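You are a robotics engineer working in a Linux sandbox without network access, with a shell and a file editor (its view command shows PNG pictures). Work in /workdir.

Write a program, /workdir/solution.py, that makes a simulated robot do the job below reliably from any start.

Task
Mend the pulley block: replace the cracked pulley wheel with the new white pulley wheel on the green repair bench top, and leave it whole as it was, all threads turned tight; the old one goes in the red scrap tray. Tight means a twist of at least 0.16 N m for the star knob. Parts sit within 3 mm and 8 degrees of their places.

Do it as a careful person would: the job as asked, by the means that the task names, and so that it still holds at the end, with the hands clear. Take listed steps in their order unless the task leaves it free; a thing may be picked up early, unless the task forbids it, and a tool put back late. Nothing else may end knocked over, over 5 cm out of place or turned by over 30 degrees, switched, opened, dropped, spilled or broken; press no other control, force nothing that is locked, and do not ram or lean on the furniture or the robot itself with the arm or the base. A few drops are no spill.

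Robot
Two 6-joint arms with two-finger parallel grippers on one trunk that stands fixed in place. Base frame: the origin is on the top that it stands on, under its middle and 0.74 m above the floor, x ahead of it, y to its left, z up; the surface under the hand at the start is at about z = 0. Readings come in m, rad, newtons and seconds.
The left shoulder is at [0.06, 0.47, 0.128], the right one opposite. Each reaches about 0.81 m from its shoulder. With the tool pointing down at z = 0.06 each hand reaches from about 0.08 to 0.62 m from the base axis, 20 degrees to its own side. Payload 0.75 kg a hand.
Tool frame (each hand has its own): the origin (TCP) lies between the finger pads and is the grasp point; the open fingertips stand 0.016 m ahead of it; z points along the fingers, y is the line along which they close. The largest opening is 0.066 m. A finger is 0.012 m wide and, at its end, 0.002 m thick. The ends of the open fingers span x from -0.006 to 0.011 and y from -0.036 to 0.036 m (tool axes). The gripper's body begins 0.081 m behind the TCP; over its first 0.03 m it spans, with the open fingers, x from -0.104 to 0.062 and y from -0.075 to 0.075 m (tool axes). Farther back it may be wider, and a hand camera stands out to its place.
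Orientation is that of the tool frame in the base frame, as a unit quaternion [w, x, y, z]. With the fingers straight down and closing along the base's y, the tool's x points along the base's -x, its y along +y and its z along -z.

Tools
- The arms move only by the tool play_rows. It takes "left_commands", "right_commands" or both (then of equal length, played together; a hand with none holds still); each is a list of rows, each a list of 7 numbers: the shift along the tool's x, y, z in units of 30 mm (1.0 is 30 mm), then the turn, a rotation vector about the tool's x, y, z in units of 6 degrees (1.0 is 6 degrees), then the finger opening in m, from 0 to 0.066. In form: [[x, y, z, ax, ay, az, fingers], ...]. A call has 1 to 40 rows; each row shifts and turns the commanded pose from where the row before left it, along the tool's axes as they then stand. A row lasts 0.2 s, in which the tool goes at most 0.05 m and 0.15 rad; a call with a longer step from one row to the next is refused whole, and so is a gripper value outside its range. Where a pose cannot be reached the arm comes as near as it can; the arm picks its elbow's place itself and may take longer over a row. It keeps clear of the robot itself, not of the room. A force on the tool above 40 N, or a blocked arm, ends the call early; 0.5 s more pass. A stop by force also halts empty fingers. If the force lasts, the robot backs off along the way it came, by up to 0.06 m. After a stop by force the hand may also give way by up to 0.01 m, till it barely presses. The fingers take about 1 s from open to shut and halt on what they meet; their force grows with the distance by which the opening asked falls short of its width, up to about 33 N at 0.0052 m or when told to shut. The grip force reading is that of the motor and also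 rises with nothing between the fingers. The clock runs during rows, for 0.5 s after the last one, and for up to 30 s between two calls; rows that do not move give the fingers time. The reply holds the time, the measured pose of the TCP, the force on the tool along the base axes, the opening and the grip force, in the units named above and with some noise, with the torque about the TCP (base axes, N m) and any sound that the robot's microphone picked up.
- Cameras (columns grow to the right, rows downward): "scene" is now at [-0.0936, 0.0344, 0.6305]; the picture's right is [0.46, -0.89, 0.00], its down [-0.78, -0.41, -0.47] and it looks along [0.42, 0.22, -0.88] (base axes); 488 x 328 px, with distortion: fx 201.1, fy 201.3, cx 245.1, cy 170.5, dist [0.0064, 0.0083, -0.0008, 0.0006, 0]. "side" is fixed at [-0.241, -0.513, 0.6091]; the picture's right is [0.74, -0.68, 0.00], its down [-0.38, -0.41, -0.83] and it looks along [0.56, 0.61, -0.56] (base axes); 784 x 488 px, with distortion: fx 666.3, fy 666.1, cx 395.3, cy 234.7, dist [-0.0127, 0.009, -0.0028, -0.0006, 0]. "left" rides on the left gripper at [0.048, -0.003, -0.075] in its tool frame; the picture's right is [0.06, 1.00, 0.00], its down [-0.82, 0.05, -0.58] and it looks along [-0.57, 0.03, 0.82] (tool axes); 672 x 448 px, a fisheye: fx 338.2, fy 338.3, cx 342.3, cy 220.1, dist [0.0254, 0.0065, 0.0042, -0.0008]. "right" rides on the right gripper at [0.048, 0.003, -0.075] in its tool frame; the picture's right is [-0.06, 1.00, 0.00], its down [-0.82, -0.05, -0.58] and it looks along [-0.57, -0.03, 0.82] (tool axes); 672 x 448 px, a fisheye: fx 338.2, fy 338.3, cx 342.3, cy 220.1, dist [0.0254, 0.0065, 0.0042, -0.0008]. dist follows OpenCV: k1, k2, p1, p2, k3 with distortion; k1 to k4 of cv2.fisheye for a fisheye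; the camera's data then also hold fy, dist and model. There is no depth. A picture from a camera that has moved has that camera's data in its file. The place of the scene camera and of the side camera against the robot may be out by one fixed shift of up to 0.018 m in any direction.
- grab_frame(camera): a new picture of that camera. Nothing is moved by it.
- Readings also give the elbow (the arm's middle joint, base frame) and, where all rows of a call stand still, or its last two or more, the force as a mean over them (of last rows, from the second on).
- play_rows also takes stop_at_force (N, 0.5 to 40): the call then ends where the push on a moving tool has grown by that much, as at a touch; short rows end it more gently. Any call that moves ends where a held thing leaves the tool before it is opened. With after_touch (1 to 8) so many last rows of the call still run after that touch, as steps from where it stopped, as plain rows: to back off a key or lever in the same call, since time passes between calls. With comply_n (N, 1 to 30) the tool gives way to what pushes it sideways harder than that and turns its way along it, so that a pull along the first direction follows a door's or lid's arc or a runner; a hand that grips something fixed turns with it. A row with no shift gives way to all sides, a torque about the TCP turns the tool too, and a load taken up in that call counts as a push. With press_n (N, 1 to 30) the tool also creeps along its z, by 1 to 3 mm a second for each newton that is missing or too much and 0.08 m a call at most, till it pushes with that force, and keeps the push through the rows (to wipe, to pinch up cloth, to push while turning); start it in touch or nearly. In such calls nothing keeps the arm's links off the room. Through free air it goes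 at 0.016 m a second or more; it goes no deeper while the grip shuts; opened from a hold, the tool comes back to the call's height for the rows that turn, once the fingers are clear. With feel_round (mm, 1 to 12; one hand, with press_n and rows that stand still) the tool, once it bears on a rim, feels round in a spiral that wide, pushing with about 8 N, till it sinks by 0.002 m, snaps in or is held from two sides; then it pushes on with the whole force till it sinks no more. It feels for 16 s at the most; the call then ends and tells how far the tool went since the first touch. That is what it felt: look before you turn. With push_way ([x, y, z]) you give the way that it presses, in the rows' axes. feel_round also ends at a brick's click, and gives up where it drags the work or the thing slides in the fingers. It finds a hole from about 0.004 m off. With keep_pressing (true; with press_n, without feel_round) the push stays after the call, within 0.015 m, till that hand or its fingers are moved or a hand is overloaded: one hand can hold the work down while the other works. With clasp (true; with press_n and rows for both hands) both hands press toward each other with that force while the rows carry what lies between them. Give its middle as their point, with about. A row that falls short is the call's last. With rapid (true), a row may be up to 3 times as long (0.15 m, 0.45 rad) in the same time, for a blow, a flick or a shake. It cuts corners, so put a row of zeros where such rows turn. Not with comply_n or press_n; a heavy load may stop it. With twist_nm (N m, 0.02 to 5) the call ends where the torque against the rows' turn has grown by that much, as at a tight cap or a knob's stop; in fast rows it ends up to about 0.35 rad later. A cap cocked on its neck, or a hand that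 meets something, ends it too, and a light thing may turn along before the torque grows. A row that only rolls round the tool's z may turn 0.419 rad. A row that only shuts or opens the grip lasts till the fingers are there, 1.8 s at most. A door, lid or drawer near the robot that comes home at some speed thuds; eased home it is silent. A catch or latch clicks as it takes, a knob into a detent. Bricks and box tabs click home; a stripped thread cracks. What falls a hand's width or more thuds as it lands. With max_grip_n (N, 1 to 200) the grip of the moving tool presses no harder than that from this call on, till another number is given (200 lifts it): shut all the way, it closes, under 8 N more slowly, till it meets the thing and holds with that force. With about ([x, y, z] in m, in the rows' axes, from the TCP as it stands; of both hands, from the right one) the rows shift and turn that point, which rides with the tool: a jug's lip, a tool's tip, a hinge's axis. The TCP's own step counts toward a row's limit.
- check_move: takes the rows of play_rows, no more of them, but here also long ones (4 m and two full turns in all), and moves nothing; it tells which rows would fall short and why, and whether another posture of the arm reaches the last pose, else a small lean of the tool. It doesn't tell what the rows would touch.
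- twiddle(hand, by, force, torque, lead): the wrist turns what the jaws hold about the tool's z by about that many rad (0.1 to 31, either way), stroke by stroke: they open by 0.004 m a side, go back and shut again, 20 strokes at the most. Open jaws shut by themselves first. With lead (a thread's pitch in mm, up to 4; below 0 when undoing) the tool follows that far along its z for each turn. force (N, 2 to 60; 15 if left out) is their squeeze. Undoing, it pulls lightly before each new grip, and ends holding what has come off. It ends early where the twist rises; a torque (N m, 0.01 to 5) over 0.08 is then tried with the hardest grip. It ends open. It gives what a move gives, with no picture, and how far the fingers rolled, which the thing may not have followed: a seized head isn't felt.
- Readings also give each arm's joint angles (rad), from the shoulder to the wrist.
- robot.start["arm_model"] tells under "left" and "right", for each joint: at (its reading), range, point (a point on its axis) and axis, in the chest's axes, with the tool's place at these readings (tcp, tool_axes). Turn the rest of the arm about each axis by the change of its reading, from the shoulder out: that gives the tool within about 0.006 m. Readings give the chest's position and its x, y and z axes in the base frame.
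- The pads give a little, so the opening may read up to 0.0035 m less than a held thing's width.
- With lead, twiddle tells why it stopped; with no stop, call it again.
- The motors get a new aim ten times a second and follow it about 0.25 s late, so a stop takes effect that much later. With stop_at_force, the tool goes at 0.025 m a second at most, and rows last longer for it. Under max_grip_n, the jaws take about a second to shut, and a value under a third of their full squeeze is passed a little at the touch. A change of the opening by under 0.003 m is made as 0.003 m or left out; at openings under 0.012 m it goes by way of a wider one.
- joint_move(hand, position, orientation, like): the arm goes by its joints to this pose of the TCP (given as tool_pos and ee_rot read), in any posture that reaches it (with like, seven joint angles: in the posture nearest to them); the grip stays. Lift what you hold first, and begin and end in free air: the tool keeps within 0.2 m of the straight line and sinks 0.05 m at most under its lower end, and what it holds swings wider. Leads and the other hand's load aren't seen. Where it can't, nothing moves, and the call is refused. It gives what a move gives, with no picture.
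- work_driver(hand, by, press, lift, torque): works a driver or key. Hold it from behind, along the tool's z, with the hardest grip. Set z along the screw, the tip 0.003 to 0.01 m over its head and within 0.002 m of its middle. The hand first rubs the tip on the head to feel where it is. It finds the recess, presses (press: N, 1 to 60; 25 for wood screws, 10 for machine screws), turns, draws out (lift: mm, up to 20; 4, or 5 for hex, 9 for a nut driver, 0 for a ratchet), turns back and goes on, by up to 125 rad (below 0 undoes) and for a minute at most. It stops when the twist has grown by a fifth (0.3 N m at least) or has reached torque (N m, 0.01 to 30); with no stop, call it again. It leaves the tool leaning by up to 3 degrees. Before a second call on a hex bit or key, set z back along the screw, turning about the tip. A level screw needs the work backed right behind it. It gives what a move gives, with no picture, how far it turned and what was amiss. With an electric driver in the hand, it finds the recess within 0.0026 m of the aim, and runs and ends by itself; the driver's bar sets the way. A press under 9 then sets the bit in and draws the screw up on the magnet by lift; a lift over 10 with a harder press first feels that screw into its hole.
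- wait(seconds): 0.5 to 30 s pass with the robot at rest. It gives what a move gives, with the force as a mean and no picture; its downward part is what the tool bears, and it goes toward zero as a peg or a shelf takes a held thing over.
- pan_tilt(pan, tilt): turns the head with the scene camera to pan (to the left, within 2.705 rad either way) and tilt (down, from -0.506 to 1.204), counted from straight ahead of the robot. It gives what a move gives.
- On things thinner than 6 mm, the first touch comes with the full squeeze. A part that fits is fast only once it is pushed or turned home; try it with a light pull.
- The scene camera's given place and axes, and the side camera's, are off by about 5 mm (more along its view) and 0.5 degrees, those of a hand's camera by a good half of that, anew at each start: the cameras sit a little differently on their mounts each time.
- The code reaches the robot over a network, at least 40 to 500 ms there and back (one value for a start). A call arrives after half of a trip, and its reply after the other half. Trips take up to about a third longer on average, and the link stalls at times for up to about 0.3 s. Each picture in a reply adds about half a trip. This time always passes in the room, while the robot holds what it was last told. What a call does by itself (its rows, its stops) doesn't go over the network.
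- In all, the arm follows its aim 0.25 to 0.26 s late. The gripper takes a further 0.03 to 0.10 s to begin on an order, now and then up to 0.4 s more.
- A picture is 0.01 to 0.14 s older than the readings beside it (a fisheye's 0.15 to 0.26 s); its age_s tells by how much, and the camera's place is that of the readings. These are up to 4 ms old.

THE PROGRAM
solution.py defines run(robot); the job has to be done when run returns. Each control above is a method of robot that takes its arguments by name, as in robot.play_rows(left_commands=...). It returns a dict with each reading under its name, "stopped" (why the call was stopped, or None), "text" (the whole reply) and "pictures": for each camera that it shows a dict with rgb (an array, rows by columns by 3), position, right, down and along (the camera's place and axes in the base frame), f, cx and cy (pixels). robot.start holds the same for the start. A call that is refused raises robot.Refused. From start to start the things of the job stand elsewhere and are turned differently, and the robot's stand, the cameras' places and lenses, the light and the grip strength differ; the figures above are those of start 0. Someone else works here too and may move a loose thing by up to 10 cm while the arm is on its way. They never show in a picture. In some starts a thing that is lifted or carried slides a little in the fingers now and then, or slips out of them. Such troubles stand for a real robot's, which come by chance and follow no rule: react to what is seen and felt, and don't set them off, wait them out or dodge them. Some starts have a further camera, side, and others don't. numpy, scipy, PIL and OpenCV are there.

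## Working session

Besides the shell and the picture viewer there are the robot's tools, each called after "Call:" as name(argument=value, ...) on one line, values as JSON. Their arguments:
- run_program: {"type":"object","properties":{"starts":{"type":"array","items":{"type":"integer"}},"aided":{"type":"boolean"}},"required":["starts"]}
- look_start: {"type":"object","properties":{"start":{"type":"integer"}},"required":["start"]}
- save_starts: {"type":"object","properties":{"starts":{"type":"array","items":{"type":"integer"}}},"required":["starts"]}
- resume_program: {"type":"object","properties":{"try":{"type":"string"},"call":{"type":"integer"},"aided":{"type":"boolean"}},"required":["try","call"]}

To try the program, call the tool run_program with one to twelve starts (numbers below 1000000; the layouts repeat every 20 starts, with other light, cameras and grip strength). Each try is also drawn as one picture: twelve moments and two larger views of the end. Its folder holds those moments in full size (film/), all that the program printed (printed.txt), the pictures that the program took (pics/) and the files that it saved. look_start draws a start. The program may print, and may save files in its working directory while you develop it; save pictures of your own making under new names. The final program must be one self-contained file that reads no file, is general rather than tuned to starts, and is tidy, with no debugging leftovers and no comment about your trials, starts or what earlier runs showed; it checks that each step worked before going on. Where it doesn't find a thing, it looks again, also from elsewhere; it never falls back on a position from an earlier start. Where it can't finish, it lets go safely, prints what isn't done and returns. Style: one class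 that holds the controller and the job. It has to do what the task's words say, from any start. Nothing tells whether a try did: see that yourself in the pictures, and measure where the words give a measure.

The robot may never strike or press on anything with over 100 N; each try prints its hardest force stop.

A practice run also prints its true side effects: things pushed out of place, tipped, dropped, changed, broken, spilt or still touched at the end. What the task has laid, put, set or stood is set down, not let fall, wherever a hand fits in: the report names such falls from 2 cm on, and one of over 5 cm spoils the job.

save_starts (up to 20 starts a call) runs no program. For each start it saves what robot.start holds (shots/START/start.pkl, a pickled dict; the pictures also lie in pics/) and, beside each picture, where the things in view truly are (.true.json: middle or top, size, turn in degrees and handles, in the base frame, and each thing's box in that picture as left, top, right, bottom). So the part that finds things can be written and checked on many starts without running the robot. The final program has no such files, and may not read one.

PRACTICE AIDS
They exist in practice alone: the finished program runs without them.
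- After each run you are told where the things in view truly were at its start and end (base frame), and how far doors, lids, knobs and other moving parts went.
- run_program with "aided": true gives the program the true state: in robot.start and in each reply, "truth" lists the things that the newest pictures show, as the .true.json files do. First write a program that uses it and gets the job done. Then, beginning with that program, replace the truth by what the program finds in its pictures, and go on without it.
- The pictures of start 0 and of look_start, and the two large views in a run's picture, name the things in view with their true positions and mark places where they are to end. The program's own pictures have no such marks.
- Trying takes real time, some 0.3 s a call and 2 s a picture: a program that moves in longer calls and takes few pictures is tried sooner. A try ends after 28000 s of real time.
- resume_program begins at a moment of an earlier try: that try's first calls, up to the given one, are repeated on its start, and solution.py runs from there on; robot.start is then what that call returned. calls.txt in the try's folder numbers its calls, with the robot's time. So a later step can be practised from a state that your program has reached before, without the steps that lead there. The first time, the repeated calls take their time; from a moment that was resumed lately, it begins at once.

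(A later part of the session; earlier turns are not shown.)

```bash
cd /workdir && sed -n 420,900p job.py
```

```text
    """Tries a lattice of poses about T, and fits the best of them to the picture."""
    poses = poses_about(T, spans, steps)
    scores = np.concatenate([edge_scores(view, solids, T, chunk) for chunk in np.array_split(poses, 1 + len(poses) // 2000)])
    return fit_rims(view, solids, poses[scores.argmax()], np.array(spread))


def from_above(pic, camera, image, points):
    """The image's values at these points of the world; 0 outside the picture."""
    seen = apply(inv(camera), points)
    pixels = np.where(seen[..., 2:] > 0.3 * norm(seen, axis=-1, keepdims=True), project(pic, seen), -9)
    return cv2.remap(image.astype(np.float32), pixels.astype(np.float32), None, cv2.INTER_LINEAR)


def square_grid(centre, half, cell):
    n = int(half / cell)
    x, y = np.mgrid[-n:n + 1, -n:n + 1] * cell
    return np.stack([x, y, 0 * x], -1) + centre


def covers(s, points, margin=0.0):
    """Which of these points, in its part's frame, lie over the solid."""
    x, y = points[..., 0], points[..., 1]
    if s.kind == 'box':
        return (abs(x) < s.a + margin) & (abs(y) < s.b + margin)
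    lobes = s.b * np.cos(6 * np.arctan2(y, x)) if s.kind == 'star' else 0
    return (np.hypot(x, y) < s.a + lobes + margin) & (np.hypot(x, y) >= s.hole - margin)


def sightings(pic, camera, hidden, face, centre, half, floor=0.0, count=3):
    """Scores (2 at best) and poses of the likeliest places for a level face of this shape and colour."""
    cell = 0.0025 if face.a > 0.05 else 0.0012
    own, bench = looks_like(pic, MATERIALS[face.material]), looks_like(pic, 'bench')
    grid = square_grid((*centre[:2], floor + face.z1), half + face.a + 0.02, cell)
    within = from_above(pic, camera, (2.0 * own - 1) * ~hidden, grid)
    around = from_above(pic, camera, (0.3 + 0.7 * bench - 1.3 * own) * ~hidden, grid)
    band = 0.004 + 0.25 * face.a
    patch = square_grid((0, 0, 0), np.hypot(face.a, face.b) + band, cell)
    yaws = np.radians(np.arange(0, 180 if face.a > face.b else 90, 5)) if face.kind == 'box' else [0.0]
    scores = []
    for yaw in yaws:
        turned = patch @ pose(turn=(0, 0, yaw))[:3, :3]
        body, rim = covers(face, turned), covers(face, turned, band) & ~covers(face, turned, 0.001)
        scores.append(sum(cv2.filter2D(image, -1, (kernel / kernel.sum()).astype(np.float32), borderType=0)
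                          for image, kernel in ((within, body), (around, rim))))
    best, turn, found = np.max(scores, 0), np.argmax(scores, 0), []
    for _ in range(count):
        peak = np.unravel_index(best.argmax(), best.shape)
        found.append((float(best[peak]), pose((*grid[peak][:2], floor), (0, 0, yaws[turn[peak]]))))
        best[norm(grid - grid[peak], axis=-1) < face.a] = -2
    return found


def tops(solids):
    """Points on the upper faces of solids."""
    points = []
    for s in (s for s in solids if s.z1 > s.z0):
        x, y = np.meshgrid(*(np.linspace(-r, r, 3 + int(r / 0.003)) for r in ((s.a, s.b) if s.kind == 'box' else (s.a + s.b,) * 2)))
        top = np.stack([x, y, 0 * x + s.z1], -1).reshape(-1, 3)
        points.append(apply(s.T, top[covers(s, top, 0.001)]))
    return np.vstack(points)


def hand_clearance(T, opening, points):
    """Least sideways distance of the hand from those points that reach higher than its fingertips."""
    x, y, z = apply(inv(T), points).T
    up = TIP + 0.006 - z
    fingers = opening / 2 + np.interp(up, [0.005, 0.03, 0.055], [0.002, 0.015, 0.042])
    boxes = ((0, -0.001 - 0.36 * up.clip(0, 0.1), 0.01 + 0.18 * up.clip(0, 0.1), fingers),
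             (0.076, 0.02, 0.075, 0.025), (0.094, -0.104, 0.062, 0.075))
    return min(np.hypot(np.maximum(back - x, x - front).clip(0), (abs(y) - side).clip(0))[up > foot].min(initial=1)
               for foot, back, front, side in boxes)


def part_clearance(T, kind, points):
    """Least sideways distance of a part from those points that reach higher than its foot."""
    x, y, z = apply(inv(T), points).T
    face = FACES[kind]
    if face.kind == 'box':
        return np.hypot((abs(x) - face.a).clip(0), (abs(y) - face.b).clip(0))[z > -0.006].min(initial=1)
    return np.hypot(x, y)[z > -0.006].min(initial=1) - face.a - face.b


def finger_edges(width):
    """Points on the fingers' outline near the tips, and its directions, in the tool's frame."""
    points, tangents = [], []
    for s in (-1, 1):
        near, far = np.array([0.00948, s * width / 2, TIP]), np.array([-0.00086, s * width / 2, TIP])
        for start, way, sign, steps in ((near, (0.1728, 0.5245 * s, -1), s, np.linspace(0.003, 0.025, 12)),
                                        (near, far - near, -s, np.linspace(0.2, 0.8, 8)),
                                        (far, (-0.361, 0.0998 * s, -1), -s, np.linspace(0.003, 0.03, 12))):
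            points.append(start + steps[:, None] * way)
            tangents.append(np.tile(sign * np.array(way) / norm(way), (len(steps), 1)))
    return np.vstack(points), np.vstack(tangents)


class PulleyMender:
    # Calibration of an arm: joint offsets, camera mount, and the base's shift and turn against the block.
    SPREAD = np.array([0.03] * 6 + [0.003, 0.003, 0.005] + [0.004] * 3 + [0.03, 0.03, 0.004, 0.003, 0.003, 0.08])

    def __init__(self, robot):
        self.robot = robot
        self.arms = {name: self.make_arm(name) for name in ('left', 'right')}
        self.parts = {}
        self.clutter = np.zeros((0, 3))
        self.brownness = {-1: 0.0, 1: 0.0}
        self.plate_seen_by = None
        self.note(robot.start)
        for arm in self.arms.values():
            arm.command = self.forward(arm, arm.q + SAG)[0]

    # ---- arms ----

    def make_arm(self, name):
        start = self.robot.start
        model, chest = start['arm_model'][name], np.array(start['chest position'])
        home = pose(model['tcp'] + chest)
        home[:3, :3] = Rotation.from_matrix(np.array(model['tool_axes']).T).as_matrix()
        axes = np.array(model['axis'])[JOINTS]
        tool = self.read_pose(start, name)
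        return SimpleNamespace(
            name=name, side=1 if name == 'left' else -1, roll_sign=np.sign(axes[5] @ home[:3, 2]),
            at=np.array(model['at'])[JOINTS], home=home,
            limits=np.array(model['range'])[JOINTS], axes=axes / norm(axes, axis=1)[:, None],
            pivots=np.array(model['point'])[JOINTS] + chest, opening=OPEN, held=None,
            mount=inv(tool) @ camera_pose(start['pictures'][name]), base=np.eye(4), calibration=np.zeros(18),
            views=[], finger_views=[], lags=[[] for _ in JOINTS])

    @staticmethod
    def read_pose(reply, name):
        T = pose(reply[name + '_tool_pos'])
        T[:3, :3] = Rotation.from_quat(np.roll(reply[name + '_ee_rot'], -1)).as_matrix()
        return T

    def note(self, reply):
        """Takes in a reply's readings; the finely read tool position sharpens the coarsely read joints."""
        self.reply = reply
        for arm in self.arms.values():
            q = np.array(reply[arm.name + '_joint angles'])[JOINTS]
            T, J = self.forward(arm, q)
            weighted = J.T * np.array([1e8] * 3 + [2e6] * 3)
            arm.q = q + solve(weighted @ J + 1e7 * np.eye(6), weighted @ gap(self.read_pose(reply, arm.name), T))
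            arm.width = reply[arm.name + '_width']
        return reply

    @staticmethod
    def forward(arm, q):
        """Tool pose and Jacobian in the base frame, as the motors read them."""
        T, axes, pivots = np.eye(4), [], []
        for axis, pivot, angle in zip(arm.axes, arm.pivots, q - arm.at):
            axes.append(T[:3, :3] @ axis)
            pivots.append(apply(T, pivot))
            turn = pose(turn=axis * angle)
            turn[:3, 3] = pivot - turn[:3, :3] @ pivot
            T = T @ turn
        T = T @ arm.home
        return T, np.vstack([np.cross(axes, T[:3, 3] - pivots).T, np.transpose(axes)])

    def inverse(self, arm, T, q):
        """Joint readings for a tool pose in the base frame, or None if it is out of reach."""
        for _ in range(30):
            now, J = self.forward(arm, q)
            error = gap(T, now)
            if norm(error) < 1e-6:
                return q
            step = solve(J.T @ J + 1e-7 * np.eye(6), J.T @ error)
            q = np.clip(q + step * min(1, 0.4 / abs(step).max()), *arm.limits.T)
        return None

    @staticmethod
    def base(arm, calibration=None):
        c = arm.calibration if calibration is None else calibration
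        return pose(c[12:15], c[15:18]) @ arm.base

    def tool(self, arm, q=None, calibration=None):
        """True pose of the tool in the world."""
        c = arm.calibration if calibration is None else calibration
        return self.base(arm, c) @ self.forward(arm, (arm.q if q is None else q) + c[:6])[0]

    @staticmethod
    def mount(arm, calibration=None):
        c = arm.calibration if calibration is None else calibration
        return arm.mount @ pose(c[6:9], c[9:12])

    def joints_for(self, arm, T, near):
        offsets = arm.calibration[:6]
        q = self.inverse(arm, inv(self.base(arm)) @ T, near + offsets)
        return None if q is None else q - offsets

    def play(self, arm, commands, still=2, **options):
        """Takes the commanded pose through these base-frame poses, one row each; tells whether it got there."""
        commands = [arm.command, *commands]
        commands += commands[-1:] * still
        for first in range(0, len(commands) - 1, 40):
            path = commands[first:first + 41]
            steps = [twist(inv(A) @ B) for A, B in zip(path, path[1:])]
            rows = [[*(step[:3] / 0.03), *(np.degrees(step[3:]) / 6), arm.opening] for step in steps]
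            stopped = self.note(self.robot.play_rows(**{arm.name + '_commands': rows}, **options))['stopped']
            arm.command = self.read_pose(self.reply, arm.name) if stopped else path[-1]
            if arm.held and arm.width < GRIPS[arm.held.kind].width - 0.005:
                raise RuntimeError(f'the {self.lose(arm).label} slipped out of the fingers')
            if stopped and 'twist_nm' in options:
                return False
            if stopped:
                raise RuntimeError(f'the {arm.name} arm was {stopped}')
        return True

    def force(self, arm):
        """How hard the tool is pushed up."""
        return self.reply[arm.name + '_force'][2]

    @staticmethod
    def leads(arm, T):
        """How far each joint's command has to lead it, falling and rising, as earlier moves near this pose show."""
        leads = LEADS.copy()
        for j, lags in enumerate(arm.lags):
            x = np.array([(*T[:2, 3], -1, 0), (*T[:2, 3], 1, 0), *lags[-80:]])
            alike = 1 + np.exp(-(norm(x[:, None, :2] - x[:, :2], axis=2) / 0.25) ** 2)
            alike *= 1 + 0.5 * np.outer(x[:, 2], x[:, 2])
            leads[:, j] += alike[:2, 2:] @ solve(alike[2:, 2:] + 0.5 * np.eye(len(x) - 2), x[2:, 3])
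        return leads

    def reach(self, arm, T, near):
        q = self.joints_for(arm, T, near)
        if q is None:
            raise RuntimeError(f'a place is out of reach of the {arm.name} arm')
        return q

    def poised(self, arm, T):
        """The command that holds the tool at a pose, with each joint in the middle of its friction."""
        return self.forward(arm, self.reach(arm, T, arm.q) + self.leads(arm, T).mean(0))[0]

    def move(self, arm, *goals, step=0.025, learn=True, still=2):
        """Moves the true tool pose along straight lines, each joint's command leading it by its friction."""
        start, leads, commands = self.tool(arm), self.leads(arm, goals[-1]), []
        q, anchor, aim, run = arm.q, arm.q, arm.q + leads.mean(0), np.zeros(6)
        for goal in goals:
            change = gap(goal, start)
            count = int(np.ceil(max(norm(change[:3]) / step, norm(change[3:]) / 0.11, 1e-6)))
            for share in np.arange(1, count + 1) / count:
                T = pose(turn=share * change[3:]) @ start
                T[:3, 3] = start[:3, 3] + share * change[:3]
                q = self.reach(arm, T, q)
                moving = abs(q - anchor) > np.array([0.4, 1.0, 1.0, 1.5, 1.0, 1.5]) * 1e-3
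                run = np.where(moving, run * (run * (q - anchor) > 0) + q - anchor, run)
                anchor = np.where(moving, q, anchor)
                aim = np.where(moving, q + np.where(run > 0, leads[1], leads[0]), aim)
                commands.append(self.forward(arm, aim)[0])
            start = goal
        self.play(arm, commands, still)
        if learn and self.force(arm) < 7:
            for j in np.flatnonzero(abs(run) > 0.0025):
                arm.lags[j].append((*start[:2, 3], np.sign(run[j]), aim[j] - arm.q[j] - LEADS[int(run[j] > 0), j]))
        return gap(start, self.tool(arm))

    def settle(self, arm, goal, sideways, height):
        """Repeats a move until the tool stands at the goal, to within about these distances."""
        for slack in np.linspace(1, 1.7, 9):
            error = gap(goal, self.tool(arm)) / slack
            if norm(error[:2]) < sideways and abs(error[2]) < height and norm(error[3:]) < 0.006 + 6 * sideways:
                break
            self.move(arm, goal, still=1)

    def grip(self, arm, opening, **options):
        arm.opening = opening
        self.play(arm, [self.poised(arm, self.tool(arm))], still=1, **options)
        return arm.width

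    # ---- seeing ----

    def snap(self, arm):
        return balanced(self.robot.grab_frame(camera=arm.name)['pictures'][arm.name])

    def look(self, arm, part):
        """A new picture from a hand, with its camera's pose, what the fingers hide, and the solids around a part."""
        pic, camera = self.snap(arm), self.camera(arm)
        hidden = self.finger_mask(arm, pic)
        if arm.held and arm.held is not part:
            hidden |= shadow(pic, camera, placed(self.where(arm.held), [grown(s, 0.002) for s in SHAPES[arm.held.kind]]))
        return SimpleNamespace(pic=pic, camera=camera, hidden=hidden, solids=self.solids([part]))

    def camera(self, arm):
        return self.tool(arm) @ self.mount(arm)

    def finger_mask(self, arm, pic):
        """The pixels that the fingers cover."""
        mask = np.zeros(pic['rgb'].shape[:2], np.uint8)
        for s in (-1, 1):
            rim = [(0.0181, 0.09, -0.034), (0.0138, 0.0131, -0.009), (0.0095, 0, TIP), (-0.0009, 0, TIP),
                   (-0.0189, 0.005, -0.034), (-0.04, 0.008, -0.08), (-0.04, 0.09, -0.08)]
            rim = np.array(rim) * [1, s, 1] + [0, s * arm.width / 2, 0]
            rim = np.vstack([np.linspace(a, b, 8) for a, b in zip(rim, np.roll(rim, -1, 0))])
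            cv2.fillPoly(mask, [project(pic, apply(inv(self.mount(arm)), rim)).astype(np.int32)], 1)
        return cv2.dilate(mask, np.ones((9, 9))) > 0

    def see_fingers(self, arm, pic):
        """Measures how the camera sits on the hand from the outline of the empty fingers."""
        points, tangents = finger_edges(arm.width)
        x, prior = arm.calibration[6:12], np.diag(self.SPREAD[6:12] ** -2)
        for reach in (25, 15, 10, 6, 4):
            pixels, normal = normals(pic, arm.mount @ pose(x[:3], x[3:]), points, tangents)
            offsets = np.arange(-reach - 4, reach + 4.01, 0.5)
            colours = profiles(pic, pixels, normal, offsets)
            rise = gaussian_filter1d(np.log(colours.mean(2) + 10), 2, axis=1, order=1) * np.exp(-(offsets / reach) ** 2)
            offset, good = refine_edge(colours, offsets, rise[:, 8:-8].argmax(1) + 8)
            edges = SimpleNamespace(pixels=(pixels + offset[:, None] * normal)[good], normal=normal[good])
            x, information, r = robust_step(
                lambda v: misfit(pic, arm.mount @ pose(v[:3], v[3:]), points[good], edges), x, prior, reach / 6)
        if (abs(r) < 0.6).sum() > 0.7 * len(points):
            arm.finger_views.append((x, information))
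            self.calibrate(arm)

    def solids(self, without=()):
        """The model of everything known, in the world."""
        return CRADLE + [s for part in self.parts.values() if not part.lost and not any(part is p for p in without)
                         for s in placed(self.where(part), SHAPES[part.kind])]

    def where(self, part):
        for arm in self.arms.values():
            if arm.held is part:
                return self.tool(arm) @ part.in_hand
        return part.T

    @staticmethod
    def coarse_turn(pic, camera, solids, hidden, span):
        """Turns the camera so that the model's colours fall best on the picture's."""
        rows, columns = hidden.shape
        grid = np.mgrid[2:columns:7, 2:rows:7]
        D = rays(pic, grid.reshape(2, -1).T)
        who = cast(solids, camera[:3, 3], D @ camera[:3, :3].T)[1]
        near = cv2.dilate((who >= 0).reshape(grid.shape[1:]).astype(np.uint8), np.ones((5, 5))).ravel() > 0
        material, D = np.array([s.material for s in solids] + [0])[who][near], D[near]
        tints = cv2.GaussianBlur(tint(pic['rgb']), (0, 0), 1.5)
        alike = np.exp(-0.5 * (((tints[:, :, None] - TINTS) / [0.25, 0.18, 0.25]) ** 2).sum(-1))
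        alike[hidden] = 0.35
        alike = np.pad(alike, ((1, 1), (1, 1), (0, 0)), constant_values=0.35)
        best = np.zeros(3)
        for step, n in ((0.04, span), (0.0133, 2)):
            turns = best + np.mgrid[-n:n + 1, -n:n + 1, -min(n, 4):min(n, 4) + 1].reshape(3, -1).T * step
            p = np.rint(project(pic, np.einsum('nj,gjk->gnk', D, Rotation.from_rotvec(turns).as_matrix()))).astype(int) + 1
            best = turns[alike[p[..., 1].clip(0, rows + 1), p[..., 0].clip(0, columns + 1), material].mean(1).argmax()]
        return camera @ pose(turn=best)

    def see_block(self, arm, pic):
        """Locates the hand's camera against the block and adds that view to the arm's calibration."""
        camera, hidden = self.camera(arm), self.finger_mask(arm, pic)
        solids = self.solids(without=[part for part in self.parts.values() if not part.seated])
        wanted = [i for i, s in enumerate(solids) if MATERIALS[s.material] in ('lime', 'cradle')]
        rough = len(arm.views) < 3
        if rough:
            camera = self.coarse_turn(pic, camera, solids, hidden, 4 if arm.views else 7)
        prior = np.diag(np.repeat([0.02, 0.1] if rough else [0.003, 0.015], 3) ** -2)
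        x = np.zeros(6)
        for reach in (12, 8, 5, 3, 3) if rough else (6, 3, 3):
            edges = match_edges(pic, camera @ pose(x[:3], x[3:]), solids, wanted, reach, hidden)
            if edges is None or len(edges.points) < 40:
                return False
            x, information, r = robust_step(
                lambda v: misfit(pic, camera @ pose(v[:3], v[3:]), edges.points, edges), x, prior, 0.2 * reach)
        if (abs(r) < 1).sum() < 0.6 * edges.tried:
            return False
        covariance = inv(information + 1e-2 * prior) + np.diag(np.repeat([0.0003, 0.002], 3) ** 2)
        arm.views.append((arm.q, camera @ pose(x[:3], x[3:]), np.linalg.cholesky(inv(covariance)).T))
        self.calibrate(arm)
        return True

    def calibrate(self, arm):
        def residuals(c):
            mount = self.mount(arm, c)
            return np.concatenate([root @ twist(inv(seen) @ self.tool(arm, q, c) @ mount)
                                   for q, seen, root in arm.views] + [c / self.SPREAD])

        for _ in range(2):
            r, J = jacobian(residuals, arm.calibration)
            information, slope = J.T @ J, J.T @ r
            for x, finger_information in arm.finger_views[-3:]:
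                information[6:12, 6:12] += finger_information
                slope[6:12] += finger_information @ (arm.calibration[6:12] - x)
            arm.calibration = arm.calibration - solve(information, slope)

    def see_wheels(self, arm, pic):
        """Notes how brown the block's two wheels are; the cracked one is not white."""
        camera, hidden = self.camera(arm), self.finger_mask(arm, pic)
        for end in (-1, 1):
            points = rims(rings('white', (0.025, 0.045), at=(0, end * AXLE_Y, 0)), self.solids(), camera[:3, 3])[0]
            pixels = project(pic, apply(inv(camera), points))
            column, row = pixels[inside(pixels, hidden)].astype(int).T
            self.brownness[end] += looks_like(pic, 'brown')[row, column].sum()

    def see_plate(self, arm):
        """Measures where the axle under the hand stands, as the block has some play in its cradle."""
        plate = self.parts['plate']
        view, axle = self.look(arm, plate), pose((0, np.sign(self.tool(arm)[1, 3]) * AXLE_Y, 0))
        solids = placed(inv(axle), SHAPES['plate'])
        poses = poses_about(axle, [0.002, 0.002, 0, 0, 0, 0], [0.0004] * 6)
        scores = edge_scores(view, [s for s in solids if norm(s.T[:2, 3]) < 0.01], axle, poses)
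        T, share = fit_rims(view, solids, poses[scores.argmax()], np.array([0.001, 0.001, 0, 0, 0, 0.005]))
        plate.T = T @ inv(axle) if share > 0.46 else pose()
        self.plate_seen_by = arm
        return view

    def see_held(self, arm):
        """Measures how the held part sits between the fingers."""
        part = arm.held
        view, solids, T = self.look(arm, part), SHAPES[part.kind], self.where(part)
        spread = [0.003, 0.0004, 0.002, 0, 0.005, 0.03 * (part.kind in YAW_SEARCH)]
        found, share = best_pose(view, solids, T, [0.012, 0, 0.008, 0, 0, 0], [0.0005] * 6, spread)
        if share < 0.8:
            spread[4] = 0.05
            tilted, more = best_pose(view, solids, T, [0.012, 0, 0.009, 0, 0.42, 0], [0.0007] * 3 + [0.06] * 3, spread)
            tilt = abs(twist(inv(T) @ tilted)[4])
            if more > share + 0.1 + 0.3 * tilt and (part.kind != 'knob' or tilt > 0.08):
                found, share = tilted, more
        if share > 0.45:
            part.in_hand = inv(self.tool(arm)) @ found
        return view

    def fit_part(self, view, part, T, reach=0.004):
        """The upright pose near T that fits a part best, and the share of its edges that show there."""
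        (span, step), view.solids = YAW_SEARCH.get(part.kind, (0, 1)), self.solids([part])
        return best_pose(view, SHAPES[part.kind], T, [reach, reach, 0, 0, 0, span], [0.0008] * 5 + [step],
                         [0.002, 0.002, 0.0005, 0, 0, span])

    def locate(self, arm, part, half=0.05):
        """Looks for a part where it is thought to be, then on the bench round about; tells whether it was found."""
        view = self.look(arm, part)
        T, share = self.fit_part(view, part, part.T)
        if not part.seated:
            others, tray = tops(view.solids), self.parts['tray']
            for score, guess in sightings(view.pic, view.camera, view.hidden, FACES[part.kind], part.T[:2, 3], half):
                if part is not tray and covers(FACES['tray'], apply(inv(tray.T), guess[:3, 3])):
                    guess = raised(guess, TRAY_FLOOR)
                if score > 0.35 and part_clearance(guess, part.kind, others[others[:, 2] > 0.008]) > -0.004:
                    T, share = max((T, share), self.fit_part(view, part, guess, 0.003 + 0.05 * FACES[part.kind].a),
                                   key=lambda fit: fit[1])
        if share > 0.5:
            part.T, part.lost = T, False
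            self.clutter = self.clutter[~covers(FACES[part.kind], apply(inv(T), self.clutter), 0.025)]
        return share > 0.5

    def is_bare(self, view, part, T):
        """Whether the bench is bare where the held part is to go; what stands there is noted as clutter."""
        grid = square_grid((0, 0, 0), 0.105, 0.003).reshape(-1, 3)
        points, eye = apply(T, grid[covers(FACES[part.kind], grid, 0.014)]), view.camera[:3, 3]
        ways = (points - eye) / norm(points - eye, axis=1)[:, None]
        pixels = project(view.pic, apply(inv(view.camera), points))
        behind = cast([grown(s, 0.003) for s in self.solids()], eye, ways)[1] >= 0
        seen = inside(pixels, view.hidden) & ~behind
        column, row = pixels[seen].astype(int).T
        strange = points[seen][~looks_like(view.pic, 'bench')[row, column]]
        if len(strange) < 10:
            return True
        self.clutter = np.vstack([self.clutter, strange + [0, 0, 0.03]])
        return False

    # ---- the bench ----

    def add_part(self, name, kind, T, seated=True):
        """A part has a pose, a seat in the block and, if it is a knob, some turn of its thread engaged."""
        self.parts[name] = SimpleNamespace(kind=kind, label=name if isinstance(name, str) else kind, T=T, seat=T,
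                                           seated=seated, lost=False, in_hand=None, spot=None, thread=THREAD)

    def survey(self):
        """Finds the block, the tray, the new wheel and the free bench with the scene camera."""
        self.parts = {}
        self.add_part('plate', 'plate', pose())
        self.add_part('cover', 'cover', pose((0, 0, 0.054), (0, 0, np.pi / 2)))
        for end in (-1, 1):
            for kind, z in (('wheel', 0.028), ('spacer', 0.046), ('washer', 0.062), ('knob', 0.071)):
                self.add_part((kind, end), kind, pose((0, end * AXLE_Y, z), (0, 0, np.pi / 2)))
        for pan, tilt in ((0, 1.0), (0.4, 0.8), (-0.4, 0.8)):
            view = self.overview(pan, tilt, pose())
            (score, cover), (tray_score, tray), (wheel_score, wheel) = (
                sightings(view.pic, view.camera, view.hidden, FACES[kind], (0.25, 0), 0.42, floor)[0]
                for kind, floor in (('cover', 0.054), ('tray', 0), ('wheel', 0)))
            block, share = best_pose(view, self.solids(), pose((*cover[:2, 3], 0), (0, 0, heading(cover) - np.pi / 2)),
                                     [0.016, 0.012, 0, 0, 0, 0.2], [0.002] * 5 + [0.02], [0.003, 0.003, 0, 0, 0, 0.03])
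            if min(score + 0.15, tray_score, wheel_score) > 0.85 and share > 0.3:
                break
            self.call_on(None)
        else:
            raise RuntimeError('the block, the tray and the new wheel were not all seen')
```

```bash
cd /workdir && sed -n 900,1500p job.py
```

```text
            raise RuntimeError('the block, the tray and the new wheel were not all seen')
        self.world = inv(block)
        for arm in self.arms.values():
            arm.base = self.world
        self.add_part('tray', 'tray', self.world @ tray, False)
        self.add_part('new wheel', 'wheel', self.world @ wheel, False)
        self.map_bench(view.pic, self.world @ view.camera)

    def overview(self, pan, tilt, base):
        """A picture from the head, with its camera's pose for this pose of the base."""
        self.note(self.robot.pan_tilt(pan=pan, tilt=tilt))
        pic = balanced(self.robot.grab_frame(camera='scene')['pictures']['scene'])
        return SimpleNamespace(pic=pic, camera=base @ camera_pose(pic), hidden=np.zeros(pic['rgb'].shape[:2], bool), solids=[])

    def map_bench(self, pic, camera):
        """Notes where the bench is bare, and takes all else that is not a part for a steep heap."""
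        cell = 0.006
        grid = square_grid((0, 0, 0), 0.55, cell)
        green = from_above(pic, camera, 2.0 * looks_like(pic, 'bench') - 1, grid)
        ways = (grid - camera[:3, 3]).reshape(-1, 3)
        known = cast(self.solids(), camera[:3, 3], ways / norm(ways, axis=1)[:, None])[1].reshape(green.shape) >= 0
        strange = (green < 0) & (distance_transform_edt(~known) > 4)
        strange = cv2.morphologyEx(strange.astype(np.uint8), cv2.MORPH_OPEN, np.ones((2, 2))) > 0
        depth = distance_transform_edt(strange) * cell
        heaps = (grid + (0.015 + 2.7 * depth)[..., None] * [0, 0, 1])[strange & (depth < 0.1)]
        base = self.base(self.arms['left'])
        columns = [solid('cyl', 0.05, 0, 0, 0.2, 'black', (*at[:2], 0))
                   for at in [self.robot.start['chest position']] + [arm.pivots[0] for arm in self.arms.values()]]
        self.clutter = np.vstack([heaps, tops(placed(base, columns))])
        self.spots = grid[::2, ::2][distance_transform_edt((green != 0) & ~strange)[::2, ::2] * cell > 0.035]

    def obstacles(self, without=()):
        held = [arm.held for arm in self.arms.values()]
        return np.vstack([self.clutter, tops(self.solids(without=[*without, *held]))])

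    def stretch(self, arm, T):
        """Distance from the shoulder to the wrist with the tool at this pose."""
        return norm(apply(T, np.array([0, 0, -0.2])) - apply(self.base(arm), arm.pivots[1]))

    def drawn_in(self, arm, T, stretch):
        """This pose, or the nearest one on its level that stretches the arm no farther than that."""
        way = (apply(self.base(arm), arm.pivots[0]) - T[:3, 3]) * [1, 1, 0]
        while self.stretch(arm, T) > stretch:
            T = pose(0.002 * way / norm(way)) @ T
        return T

    def posture(self, arm, T):
        """Joint readings that reach a pose comfortably, or None."""
        if self.stretch(arm, T) > 0.588:
            return None
        x, y = (apply(inv(self.base(arm)), T[:3, 3]) - arm.pivots[0])[:2]
        seed = arm.at.copy()
        seed[0] += np.arctan2(y, x) - np.arctan2(*(arm.home[:3, 3] - arm.pivots[0])[1::-1])
        spin = heading(self.base(arm) @ self.forward(arm, seed)[0]) - heading(T)
        seed[5] = (seed[5] + arm.roll_sign * spin + np.pi) % (2 * np.pi) - np.pi
        q = self.joints_for(arm, T, seed)
        return q if q is not None and abs(q[5]) < 2.2 else None

    def clearance(self, arm, T, points):
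        room = hand_clearance(T, arm.width if arm.held else arm.opening, points)
        return min(room, part_clearance(T @ arm.held.in_hand, arm.held.kind, points)) if arm.held else room

    def travel(self, arm, goal):
        """Takes the hand, pointing down, over all that stands in the way to the goal."""
        start, q, points = self.tool(arm), self.posture(arm, goal), self.obstacles()
        if q is None:
            raise RuntimeError(f'a place is out of reach of the {arm.name} arm')
        spin = q[0] - arm.q[0] - arm.roll_sign * (q[5] - arm.q[5])
        spin += (heading(goal) - heading(start) - spin + np.pi) % (2 * np.pi) - np.pi
        way = goal[:3, 3] - start[:3, 3]
        count = int(np.ceil(max(norm(way[:2]) / 0.022, abs(spin) / 0.11, 1)))
        path = []
        for share in np.arange(count + 1) / count:
            T = downward(start[:3, 3] + share * way, heading(start) + share * spin)
            T[2, 3] = max(T[2, 3], TIP + 0.04)
            while T[2, 3] < 0.14 and self.clearance(arm, raised(T, -0.005), points) < 0.012:
                T[2, 3] += 0.005
            path.append(T)
        heights = maximum_filter1d([T[2, 3] for T in path], 3)
        self.move(arm, *(self.drawn_in(arm, raised(T, z - T[2, 3]), 0.598) for T, z in zip(path, heights)), goal)

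    def rest(self, arm):
        """Takes an arm out of the way, to its own side."""
        place = apply(self.base(arm), arm.pivots[0] * [1, 1, 0] + [0.2, -0.08 * arm.side, 0.2])
        if norm(self.tool(arm)[:3, 3] - place) > 0.03:
            self.travel(arm, downward(place, heading(self.base(arm)) - arm.side * np.pi / 4))

    def call_on(self, arm):
        for other in self.arms.values():
            if other is not arm:
                self.rest(other)

    def learn_arm(self, arm):
        """Calibrates an arm from views of the block."""
        self.call_on(arm)
        self.see_fingers(arm, balanced(self.robot.start['pictures'][arm.name]))
        s, along = arm.side, -arm.side * np.pi / 2
        views = [((0, 0.09, 0.18), 0), ((-0.09, 0.03, 0.15), 1.57), ((0, 0.16, 0.1), 0), ((0.03, 0.09, 0.15), -0.6),
                 ((0, 0, 0.135), 0), ((-0.05, 0.1, 0.2), 0.6), ((-0.03, 0.14, 0.14), 0.3), ((0.02, 0.05, 0.18), -0.3)]
        for (x, y, z), turn in views:
            self.travel(arm, self.drawn_in(arm, downward((x, s * y, z), along + s * turn), 0.57))
            pic = self.snap(arm)
            self.see_fingers(arm, pic)
            if self.see_block(arm, pic):
                self.see_wheels(arm, pic)
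            if len(arm.views) >= 5 and arm.finger_views:
                return
        raise RuntimeError(f'the {arm.name} hand did not get a good sight of the block')

    def grasps(self, arm, kind, T):
        """The hand's reachable poses on a part that stands at T, the best first."""
        grip, options = GRIPS[kind], []
        points = self.obstacles(without=[part for part in self.parts.values() if part.T is T])
        for turn in np.arange(0, 2 * np.pi - 0.01, grip.symmetry):
            G = T @ pose(turn=(0, 0, turn)) @ grip.tool
            q = self.posture(arm, raised(G, 0.04))
            if q is not None:
                options.append((min(hand_clearance(G, grip.opening, points), 0.02) - 0.003 * abs(q[5]), G))
        return [G for _, G in sorted(options, key=lambda option: -option[0])]

    def over_seat(self, arm, part):
        """The hand's pose on a part in its seat, with the fingers across the block."""
        seat = self.parts['plate'].T @ part.seat
        return downward(seat[:3, 3], heading(seat) - (arm.side + 1) * np.pi / 2) @ np.diag([-1.0, 1, -1, 1])

    def free_spot(self, part, arms):
        """A pose near the block where these arms can put a part down and take it again."""
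        kept = [tops(placed(p.spot, SHAPES[p.kind])) for p in self.parts.values() if p.spot is not None and p is not part]
        gone = [p for p in self.parts.values() if p is part or p.seated and p.kind == 'knob' != part.kind]
        points, grip = np.vstack([self.obstacles(without=gone), *kept]), GRIPS[part.kind]
        spans = np.array([norm((self.spots - apply(self.base(arm), arm.pivots[0]))[:, :2], axis=1) for arm in arms])
        order = norm(self.spots - (0 if part.spot is None else part.spot[:3, 3]), axis=1).argsort()
        spots = self.spots[order[((spans > 0.2) & (spans < 0.545))[:, order].all(0)]]
        for room, far in ((0.025, 0.26), (0.014, 0.28), (0.01, 0.5)):
            for spot in spots[norm(spots, axis=1) < far]:
                near = points[abs(points - spot)[:, :2].max(1) < 0.16]
                poses = [next((T for T in (pose(spot, (0, 0, arm.side * np.radians(turn))) for turn in (-90, -45, 0, -135))
                               if part_clearance(T, part.kind, near) > 1.6 * room
                               and hand_clearance(T @ grip.tool, grip.opening, near) > room
                               and self.posture(arm, T @ grip.tool) is not None), None) for arm in arms]
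                if all(T is not None for T in poses):
                    return poses[0]
        raise RuntimeError('there is no room on the bench')

    def search(self, part):
        """Looks for a part that is not where it was thought to be: on its axle, round about, then all over."""
        centre = part.T[:3, 3] * [1, 1, 0]
        if part.lost and part.kind != 'tray' and norm((centre - part.seat[:3, 3])[:2]) < 0.02 and self.fell_home(part):
            return
        part.lost, part.T = True, pose(centre)
        if self.look_round(part, centre, (0, 1.2, -1.2)):
            return
        self.call_on(None)
        for pan, tilt in ((0, 1.1), (0.7, 1.0), (-0.7, 1.0)):
            view, others = self.overview(pan, tilt, self.world), tops(self.solids())
            for score, T in sightings(view.pic, view.camera, view.hidden, FACES[part.kind], centre, 0.4, count=5):
                if score > 0.6 and part_clearance(T, part.kind, others) > 0 and self.look_round(part, T[:3, 3], (0,)):
                    return
        raise RuntimeError(f'the {part.label} is nowhere to be seen')

    def look_round(self, part, centre, turns):
        """Looks for a part from above, with the nearer hand turned in these ways."""
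        arm = min(self.arms.values(), key=lambda arm: self.stretch(arm, downward(centre, 0)) - 0.1 * (arm is self.main))
        self.call_on(arm)
        arm.opening = arm.opening if arm.held else OPEN
        x, y, _ = centre - apply(self.base(arm), arm.pivots[0])
        for turn in turns:
            T = downward(centre + [0, 0, 0.17], np.arctan2(y, x) + turn) @ pose((0.03, 0, 0))
            T = self.drawn_in(arm, T, 0.58)
            if self.posture(arm, T) is not None and self.clearance(arm, T, self.obstacles()) > 0.01:
                self.travel(arm, T)
                part.T = pose(centre)
                if self.locate(arm, part, 0.2):
                    return True
        return False

    def fell_home(self, part):
        """Whether a part that slipped over its axle is now on that axle."""
        view = self.visit(self.main, part)
        part.thread = 0.0
        T, share = self.fit_part(view, part, self.resting(part), 0.002)
        if share > 0.5:
            part.T, part.seated, part.lost = T, True, False
        return share > 0.5

    # ---- handling ----

    def reaches(self, arm, part):
        if part.seated:
            return self.stretch(arm, downward(part.T[:3, 3] * [1, 1, 0] + [0, 0, 0.13], 0)) < 0.585
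        return bool(self.grasps(arm, 'cracked' if part.kind == 'tray' else part.kind, part.T))

    def resting(self, part):
        """A part's pose on its axle; a knob stands as high as its thread is undone."""
        undone = THREAD - np.clip(part.thread, 0, THREAD) if part.kind == 'knob' else 0
        return raised(self.parts['plate'].T @ part.seat, undone * LEAD)

    def lose(self, arm):
        part = arm.held
        part.T, part.lost, arm.held = self.where(part), True, None
        self.plate_seen_by = None
        return part

    def lower_round(self, arm, part, G):
        """Brings the open fingers down round a part from just above it."""
        self.settle(arm, raised(G, FACES[part.kind].z1 + TIP + 0.01 - GRIPS[part.kind].tool[2, 3]), 0.0015, 0.004)
        self.move(arm, raised(G, 0.001), step=0.012)
        self.settle(arm, G, 0.0012, 0.0011)
        if self.tool(arm)[2, 3] > G[2, 3] + 0.003:
            raise RuntimeError(f'the fingers did not get down round the {part.label}')

    def take(self, arm, part, G):
        self.lower_round(arm, part, G)
        self.close_on(arm, part)

    def close_on(self, arm, part):
        if abs(self.grip(arm, 0, max_grip_n=20) - GRIPS[part.kind].width) > 0.003:
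            raise RuntimeError(f'the fingers did not close on the {part.label}')
        x, _, z = apply(inv(self.tool(arm)), part.T[:3, 3])
        part.in_hand, part.seated, arm.held = pose((x, 0, z)) @ np.diag([-1.0, 1, -1, 1]), False, part

    def let_go(self, arm, floor):
        """Opens the fingers and draws them up clear of the part, which stands at this height."""
        part = arm.held
        T = self.where(part)
        part.T, arm.held = pose((*T[:2, 3], floor), (0, 0, heading(T))), None
        self.play(arm, [self.poised(arm, self.tool(arm))], still=0)
        self.grip(arm, GRIPS[part.kind].opening)
        self.rise(arm, max(floor + FACES[part.kind].z1, AXLE_TOP if part.seated else 0.032))

    def rise(self, arm, top):
        """Lifts the fingertips, and what they hold, straight up to above this height."""
        foot = min(self.tool(arm)[2, 3] - TIP, self.where(arm.held)[2, 3] if arm.held else 1)
        if foot < top + 0.011:
            self.move(arm, raised(self.tool(arm), top + 0.012 - foot), step=0.006 if arm.held else 0.012)

    def hand_for(self, arm, T):
        """The tool's pose that brings the held part to T."""
        return T @ inv(arm.held.in_hand)

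    def set_down(self, arm, T):
        """Lowers the held part until it stands at T."""
        goal = self.hand_for(arm, T)
        error = self.move(arm, raised(goal, 0.005), step=0.008, learn=False)[2]
        for depth in (0.0015, 0.003, 0.005):
            if error < -0.004:
                break
            error = self.move(arm, raised(goal, -depth), step=0.004, learn=False)[2]
            if error < -0.001:
                break
        if self.where(arm.held)[2, 3] > T[2, 3] + 0.004:
            raise RuntimeError(f'the {arm.held.label} did not come all the way down')

    def park(self, arm, *takers):
        """Puts the held part on the bench, within reach of these other arms too."""
        part = arm.held
        self.call_on(arm)
        for _ in range(5):
            T = self.free_spot(part, [arm, *takers])
            self.travel(arm, raised(T, 0.04) @ GRIPS[part.kind].tool)
            if self.is_bare(self.see_held(arm), part, T):
                break
        else:
            raise RuntimeError(f'no bare place was found for the {part.label}')
        self.set_down(arm, T)
        self.let_go(arm, 0)
        part.spot = None
        if not self.locate(arm, part):
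            self.search(part)

    def fetch(self, arm, part):
        """Picks a part up from the bench."""
        for _ in range(5):
            options, before = self.grasps(arm, part.kind, part.T), part.T
            if not options:
                raise RuntimeError(f'the {part.label} is out of reach of the {arm.name} arm')
            self.call_on(arm)
            arm.opening = GRIPS[part.kind].opening
            self.travel(arm, raised(options[0], 0.04))
            if not self.locate(arm, part):
< truncated lines 281-285 >
...raise RuntimeError(f'the {part.label} does not stay in one place')

    @staticmethod
    def lined_up(part, G):
        """The grasp on a part whose heading is nearest to that of G."""
        grip = GRIPS[part.kind]
        steps = np.round((heading(G) - heading(part.T)) / grip.symmetry)
        return part.T @ pose(turn=(0, 0, steps * grip.symmetry)) @ grip.tool

    def above_seat(self, arm, part, top):
        """Takes the open hand over a part's seat, the fingertips above this height; gives the grasp there."""
        self.call_on(arm)
        arm.opening = GRIPS[part.kind].opening
        G = self.over_seat(arm, part) @ GRIPS[part.kind].tool
        self.travel(arm, raised(G, top + TIP + 0.012 - G[2, 3]))
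        return G

    def visit(self, arm, part):
        """Looks at the axle of a part from above."""
        self.above_seat(arm, part, AXLE_TOP + 0.025 * part.lost)
        return self.see_plate(arm)

    def take_off(self, arm, part):
        """Takes a part off its axle."""
        if part.kind == 'knob':
            self.unscrew(arm, part)
        else:
            self.visit(arm, part)
            part.T = self.resting(part)
            self.take(arm, part, self.over_seat(arm, part) @ GRIPS[part.kind].tool)
        self.plate_seen_by = None
        self.rise(arm, AXLE_TOP)

    def get(self, arm, part):
        """Gets a part into this hand, by way of the other hand and the bench if it is out of reach."""
        other = self.helper if arm is self.main else self.main
        if not self.reaches(arm, part):
            (self.take_off if part.seated else self.fetch)(other, part)
            self.park(other, arm)
        (self.take_off if part.seated else self.fetch)(arm, part)

    def thread_on(self, arm, T, nudge):
        """Brings the held part over the axle's end, in line with its seat T, and lowers it by a few millimetres."""
        over = pose((*nudge, AXLE_TOP - T[2, 3])) @ T
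        self.rise(arm, AXLE_TOP - 0.004)
        self.settle(arm, self.hand_for(arm, raised(over, 0.009)), 0.0025, 0.004)
        self.see_held(arm)
        self.settle(arm, self.hand_for(arm, raised(over, 0.004)), 0.0006, 0.002)
        for depth in (0.002, 0.005, 0.0065):
            error = self.move(arm, self.hand_for(arm, raised(over, -depth)), step=0.003, learn=False)[2]
            if depth + error > 0.004 or error < -0.003:
                break

    def fit(self, arm):
        """Puts the held part on its axle."""
        part, T = arm.held, self.over_seat(arm, arm.held)
        self.travel(arm, self.hand_for(arm, raised(T, AXLE_TOP + 0.013 - T[2, 3])))
        self.plate_seen_by = None
        for nudge in NUDGES:
            self.thread_on(arm, T, nudge)
            self.see_held(arm)
            if self.where(part)[2, 3] < AXLE_TOP - 0.0028:
                break
        else:
            raise RuntimeError(f'the {part.label} did not go on its axle')
        self.set_down(arm, pose((*nudge / 2, 0)) @ T)
        part.seated = True
        self.let_go(arm, T[2, 3])
        if self.fit_part(self.see_plate(arm), part, self.resting(part), 0.002)[1] < 0.3:
            part.seated, part.lost = False, True
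            raise RuntimeError(f'the {part.label} is not seen in its place')

    # ---- knobs ----

    @staticmethod
    def rolled(arm):
        """How far the wrist is rolled, clockwise from above."""
        return arm.roll_sign * arm.q[5]

    def roll(self, arm, angle, start=None, **options):
        """Rolls the tool clockwise from above; before that, the fingers move and the command goes to this start."""
        count = int(np.ceil(abs(angle) / 0.41))
        rows = [arm.command] * (abs(arm.width - arm.opening) > 0.01 and not arm.held) + ([] if start is None else [start])
        start = rows[-1] if rows else arm.command
        return self.play(arm, rows + [start @ pose(turn=(0, 0, angle * (k + 1) / count)) for k in range(count)], **options)

    def reach_knob(self, arm, part):
        """Lowers the open fingers round a knob on its axle."""
        part.T = pose(self.resting(part)[:3, 3], (0, 0, heading(part.T)))
        G = self.above_seat(arm, part, part.T[2, 3] + FACES['knob'].z1)
        if not self.locate(arm, part):
            part.seated, part.lost = False, True
            raise RuntimeError('a knob is not seen on its axle')
        self.lower_round(arm, part, self.lined_up(part, G))

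    def wind_back(self, arm, part, way):
        """Lets go of a knob and rolls back by whole lobes, to where a stroke in this direction begins."""
        arm.opening = GRIPS['knob'].opening
        part.T = raised(part.T, self.resting(part)[2, 3] - part.T[2, 3])
        here, G = self.tool(arm), downward((part.T @ GRIPS['knob'].tool)[:3, 3], heading(self.tool(arm)))
        start = self.poised(arm, raised(G, np.clip(1.5 * (G[2, 3] - here[2, 3]), -0.004, 0.004)))
        self.roll(arm, -way * LOBE * np.floor((way * self.rolled(arm) + STROKE / 2 + 0.17) / LOBE), start, still=0)

    def stroke(self, arm, part, angle, **options):
        """Grips a knob and turns it; tells whether it turned all the way."""
        arm.opening, before = 0 if arm.held else 0.028, self.rolled(arm)
        free = self.roll(arm, angle, still=1, max_grip_n=20 if arm.held else 15, **options)
        if arm.width < GRIPS['knob'].width - 0.003:
            raise RuntimeError('the fingers missed a knob')
        part.thread += self.rolled(arm) - before
        return free

    def is_fast(self, arm):
        """Whether the held knob resists a light pull."""
        level = self.tool(arm)
        error = self.move(arm, raised(level, 0.005), step=0.003, learn=False)[2]
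        friction = 150 * np.ptp(self.leads(arm, level)[:, 1])
        fast = error > 0.0035 or -self.force(arm) > friction + 3
        if fast:
            self.move(arm, level, learn=False, still=1)
        return fast

    def unscrew(self, arm, part):
        """Undoes a knob and ends holding it; the fingers never open within a little of the thread's end."""
        self.reach_knob(arm, part)
        for _ in range(14):
            self.wind_back(arm, part, -1)
            angle = STROKE / 2 + self.rolled(arm)
            self.stroke(arm, part, -(part.thread - 1.5 if -1.5 < part.thread - angle < 0.9 and part.thread > 2 else angle))
            if part.thread < 0:
                part.T = raised(part.T, self.resting(part)[2, 3] - part.T[2, 3])
                self.close_on(arm, part)
                if not self.is_fast(arm):
                    return
                part.thread, part.seated, arm.held = 1.5, True, None
        raise RuntimeError('a knob does not come off')

    def start_thread(self, arm):
        """Sets the held knob on its axle and turns it until its thread has caught."""
        part, T = arm.held, self.over_seat(arm, arm.held)
        self.travel(arm, self.hand_for(arm, raised(T, AXLE_TOP + 0.013 - T[2, 3])))
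        self.plate_seen_by = None
        for nudge in NUDGES:
            self.rise(arm, AXLE_TOP - 0.004)
            self.roll(arm, -STROKE / 2 - self.rolled(arm), still=1)
            self.thread_on(arm, pose(T[:3, 3], (0, 0, heading(self.where(part)))), nudge)
            if norm(part.in_hand[:2, 3]) > 0.003 or norm(part.in_hand[:2, 2]) > 0.07:
                raise RuntimeError('a knob sits askew in the fingers')
            part.thread = 0.0
            if self.stroke(arm, part, STROKE / 2 - self.rolled(arm), twist_nm=0.15) and self.is_fast(arm):
                part.T = pose((*self.where(part)[:2, 3] / 2 + T[:2, 3] / 2, self.resting(part)[2, 3]))
                part.seated, arm.held = True, None
                return
            self.roll(arm, -STROKE / 2 - self.rolled(arm), still=1)
        raise RuntimeError('the thread of a knob does not catch')

    def tighten(self, arm, part):
        """Runs a knob down, the fingers being round it, and turns it tight in small steps."""
        idle = []
        for _ in range(12):
            self.wind_back(arm, part, 1)
            angle = min(STROKE / 2 - self.rolled(arm), max(THREAD - 1.4 - part.thread, 0.05))
            if self.stroke(arm, part, angle, twist_nm=0.15) and angle > 3:
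                idle.append(self.torque(arm))
                continue
            rest = min(np.median(idle), 0.15) if idle else 0.06
            while self.rolled(arm) < STROKE / 2 + 0.25 and part.thread < THREAD + 4 * np.pi:
                self.stroke(arm, part, np.interp(self.torque(arm) - rest, [0.03, 0.06, 0.16], [0.2, 0.07, 0.045]))
                if self.torque(arm) > max(TIGHT, rest + 0.23):
                    return self.leave_knob(arm, part)
        raise RuntimeError('a knob does not get tight')

    def torque(self, arm):
        """The twist against a clockwise turn of the tool."""
        return self.reply[arm.name + '_ft_torque'][2]

    def leave_knob(self, arm, part):
        """Lets go of a tight knob and sees that it sits on its washer."""
        part.thread = THREAD
        part.T = pose((*part.T[:2, 3], part.seat[2, 3]), (0, 0, heading(self.tool(arm))))
        self.roll(arm, -0.03, still=1)
        self.grip(arm, GRIPS['knob'].opening)
        self.rise(arm, part.T[2, 3] + FACES['knob'].z1)
        if not self.locate(arm, part) or norm(part.T[:3, 3] - part.seat[:3, 3]) > 0.003:
            raise RuntimeError('a knob is not seen in its place')

    # ---- the job ----

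    def prepare(self):
        """Finds everything, gets to know both arms and shares out the bench."""
        self.survey()
        ends = [downward((0, end * AXLE_Y, 0.13), 0) for end in (-1, 1)]
        self.main, self.helper = sorted(self.arms.values(), key=lambda arm: max(self.stretch(arm, T) for T in ends))
        self.learn_arm(self.helper)
        self.learn_arm(self.main)
        self.end = max(self.brownness, key=self.brownness.get)
        if self.brownness[self.end] < 20 + 2 * self.brownness[-self.end]:
            raise RuntimeError('it is not clear which wheel is the cracked one')
        old, new, tray = self.parts['wheel', self.end], self.parts['new wheel'], self.parts['tray']
        old.kind, old.label, new.seat = 'cracked', 'cracked wheel', old.seat
        if not any(self.reaches(arm, old) and self.reaches(arm, tray) for arm in self.arms.values()):
            old.spot = self.free_spot(old, [self.main, self.helper])
        if not self.reaches(self.main, new):
            new.spot = self.free_spot(new, [self.helper, self.main])
        for name in ('cover', ('knob', -1), ('knob', 1), ('washer', -1), ('washer', 1), ('spacer', self.end)):
            self.parts[name].spot = self.free_spot(self.parts[name], [self.main])

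    def lay_aside(self, part):
        if part.seated:
            self.get(self.main, part)
            self.park(self.main)

    def scrap(self, part):
        tray = self.parts['tray']
        arm = max((self.main, self.helper), key=lambda arm: 2 * self.reaches(arm, tray) + self.reaches(arm, part))
        self.get(arm, part)
        for _ in range(4):
            before, options = tray.T, self.grasps(arm, 'cracked', pose(tray.T[:3, 3] * [1, 1, 0] + [0, 0, TRAY_FLOOR]))
            if not options:
                raise RuntimeError('the tray is out of reach')
            self.call_on(arm)
            self.travel(arm, self.drawn_in(arm, raised(options[0], 0.05) @ pose((0.04, 0, 0)), 0.585))
            if not self.locate(arm, tray, 0.13):
                self.search(tray)
            elif norm(tray.T[:3, 3] - before[:3, 3]) < 0.035:
                break
        else:
            raise RuntimeError('the tray does not stay in one place')
        T = pose((*tray.T[:2, 3], TRAY_FLOOR), (0, 0, heading(options[0])))
        self.settle(arm, self.hand_for(arm, raised(T, 0.042)), 0.003, 0.004)
        self.see_held(arm)
        self.set_down(arm, T)
        self.let_go(arm, TRAY_FLOOR)
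        if not self.locate(arm, part) or abs(apply(inv(tray.T), part.T[:3, 3])[:2]).max() > 0.035:
            raise RuntimeError('the cracked wheel is not seen in the tray')

    def put_back(self, part):
        arm = self.main
        if part.seated and part.kind == 'knob' and part.thread > np.pi:
            self.reach_knob(arm, part)
            return self.tighten(arm, part)
        if part.seated and part.kind != 'knob':
            return
        if self.plate_seen_by is not arm and not part.seated:
            self.visit(arm, part)
        self.get(arm, part)
        if part.kind != 'knob':
            return self.fit(arm)
        self.start_thread(arm)
        self.tighten(arm, part)

    def free_hands(self):
        """Draws both hands clear of what they were at, and puts down what they hold."""
        for arm in self.arms.values():
            if not arm.held:
                self.grip(arm, min(OPEN, max(arm.width + 0.015, 0.036)))
            over_block = (abs(self.tool(arm)[:2, 3]) < [0.07, 0.13]).all()
            self.rise(arm, 0.108 if over_block and not arm.held else AXLE_TOP if over_block else 0.035)
            if arm.held:
                self.park(arm)

    def persist(self, step, *part):
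        """Does a step; where it goes wrong, gets back to known ground and tries again."""
        for attempt in range(5):
            try:
                if attempt:
                    self.free_hands()
                for missing in [p for p in self.parts.values() if p.lost]:
                    self.search(missing)
                return step(*part)
            except (RuntimeError, self.robot.Refused) as trouble:
                print(f'Trying again, because {trouble}.')
        raise RuntimeError('that went wrong five times')

    def steps(self):
        far, parts = -self.main.side, self.parts
        outer = [parts[kind, end] for kind in ('knob', 'washer') for end in (far, -far)]
        inner = [parts['cover'], parts['spacer', self.end]]
        return ([('take off', self.lay_aside, part) for part in outer + inner]
                + [('scrap', self.scrap, parts['wheel', self.end])]
                + [('fit', self.put_back, part) for part in [parts['new wheel'], *inner[::-1], *outer[2:], *outer[:2]]])

    def mend(self):
        undone = ['the whole job']
        try:
            self.persist(self.prepare)
            steps = self.steps()
            undone = [f'{verb} the {part.label}' for verb, _, part in steps]
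            for _, step, part in steps:
                self.persist(step, part)
                undone.pop(0)
            self.call_on(None)
        except (RuntimeError, self.robot.Refused) as trouble:
            print(f"Stopped, because {trouble}. Not done: {', '.join(undone) or 'moving the arms away'}.")
            self.let_be()

    def let_be(self):
        """Leaves nothing in the hands, and the hands clear."""
        try:
            self.free_hands()
            self.call_on(None)
        except (RuntimeError, self.robot.Refused) as trouble:
            print(f'The hands are not clear, because {trouble}.')


def run(robot):
    PulleyMender(robot).mend()
```

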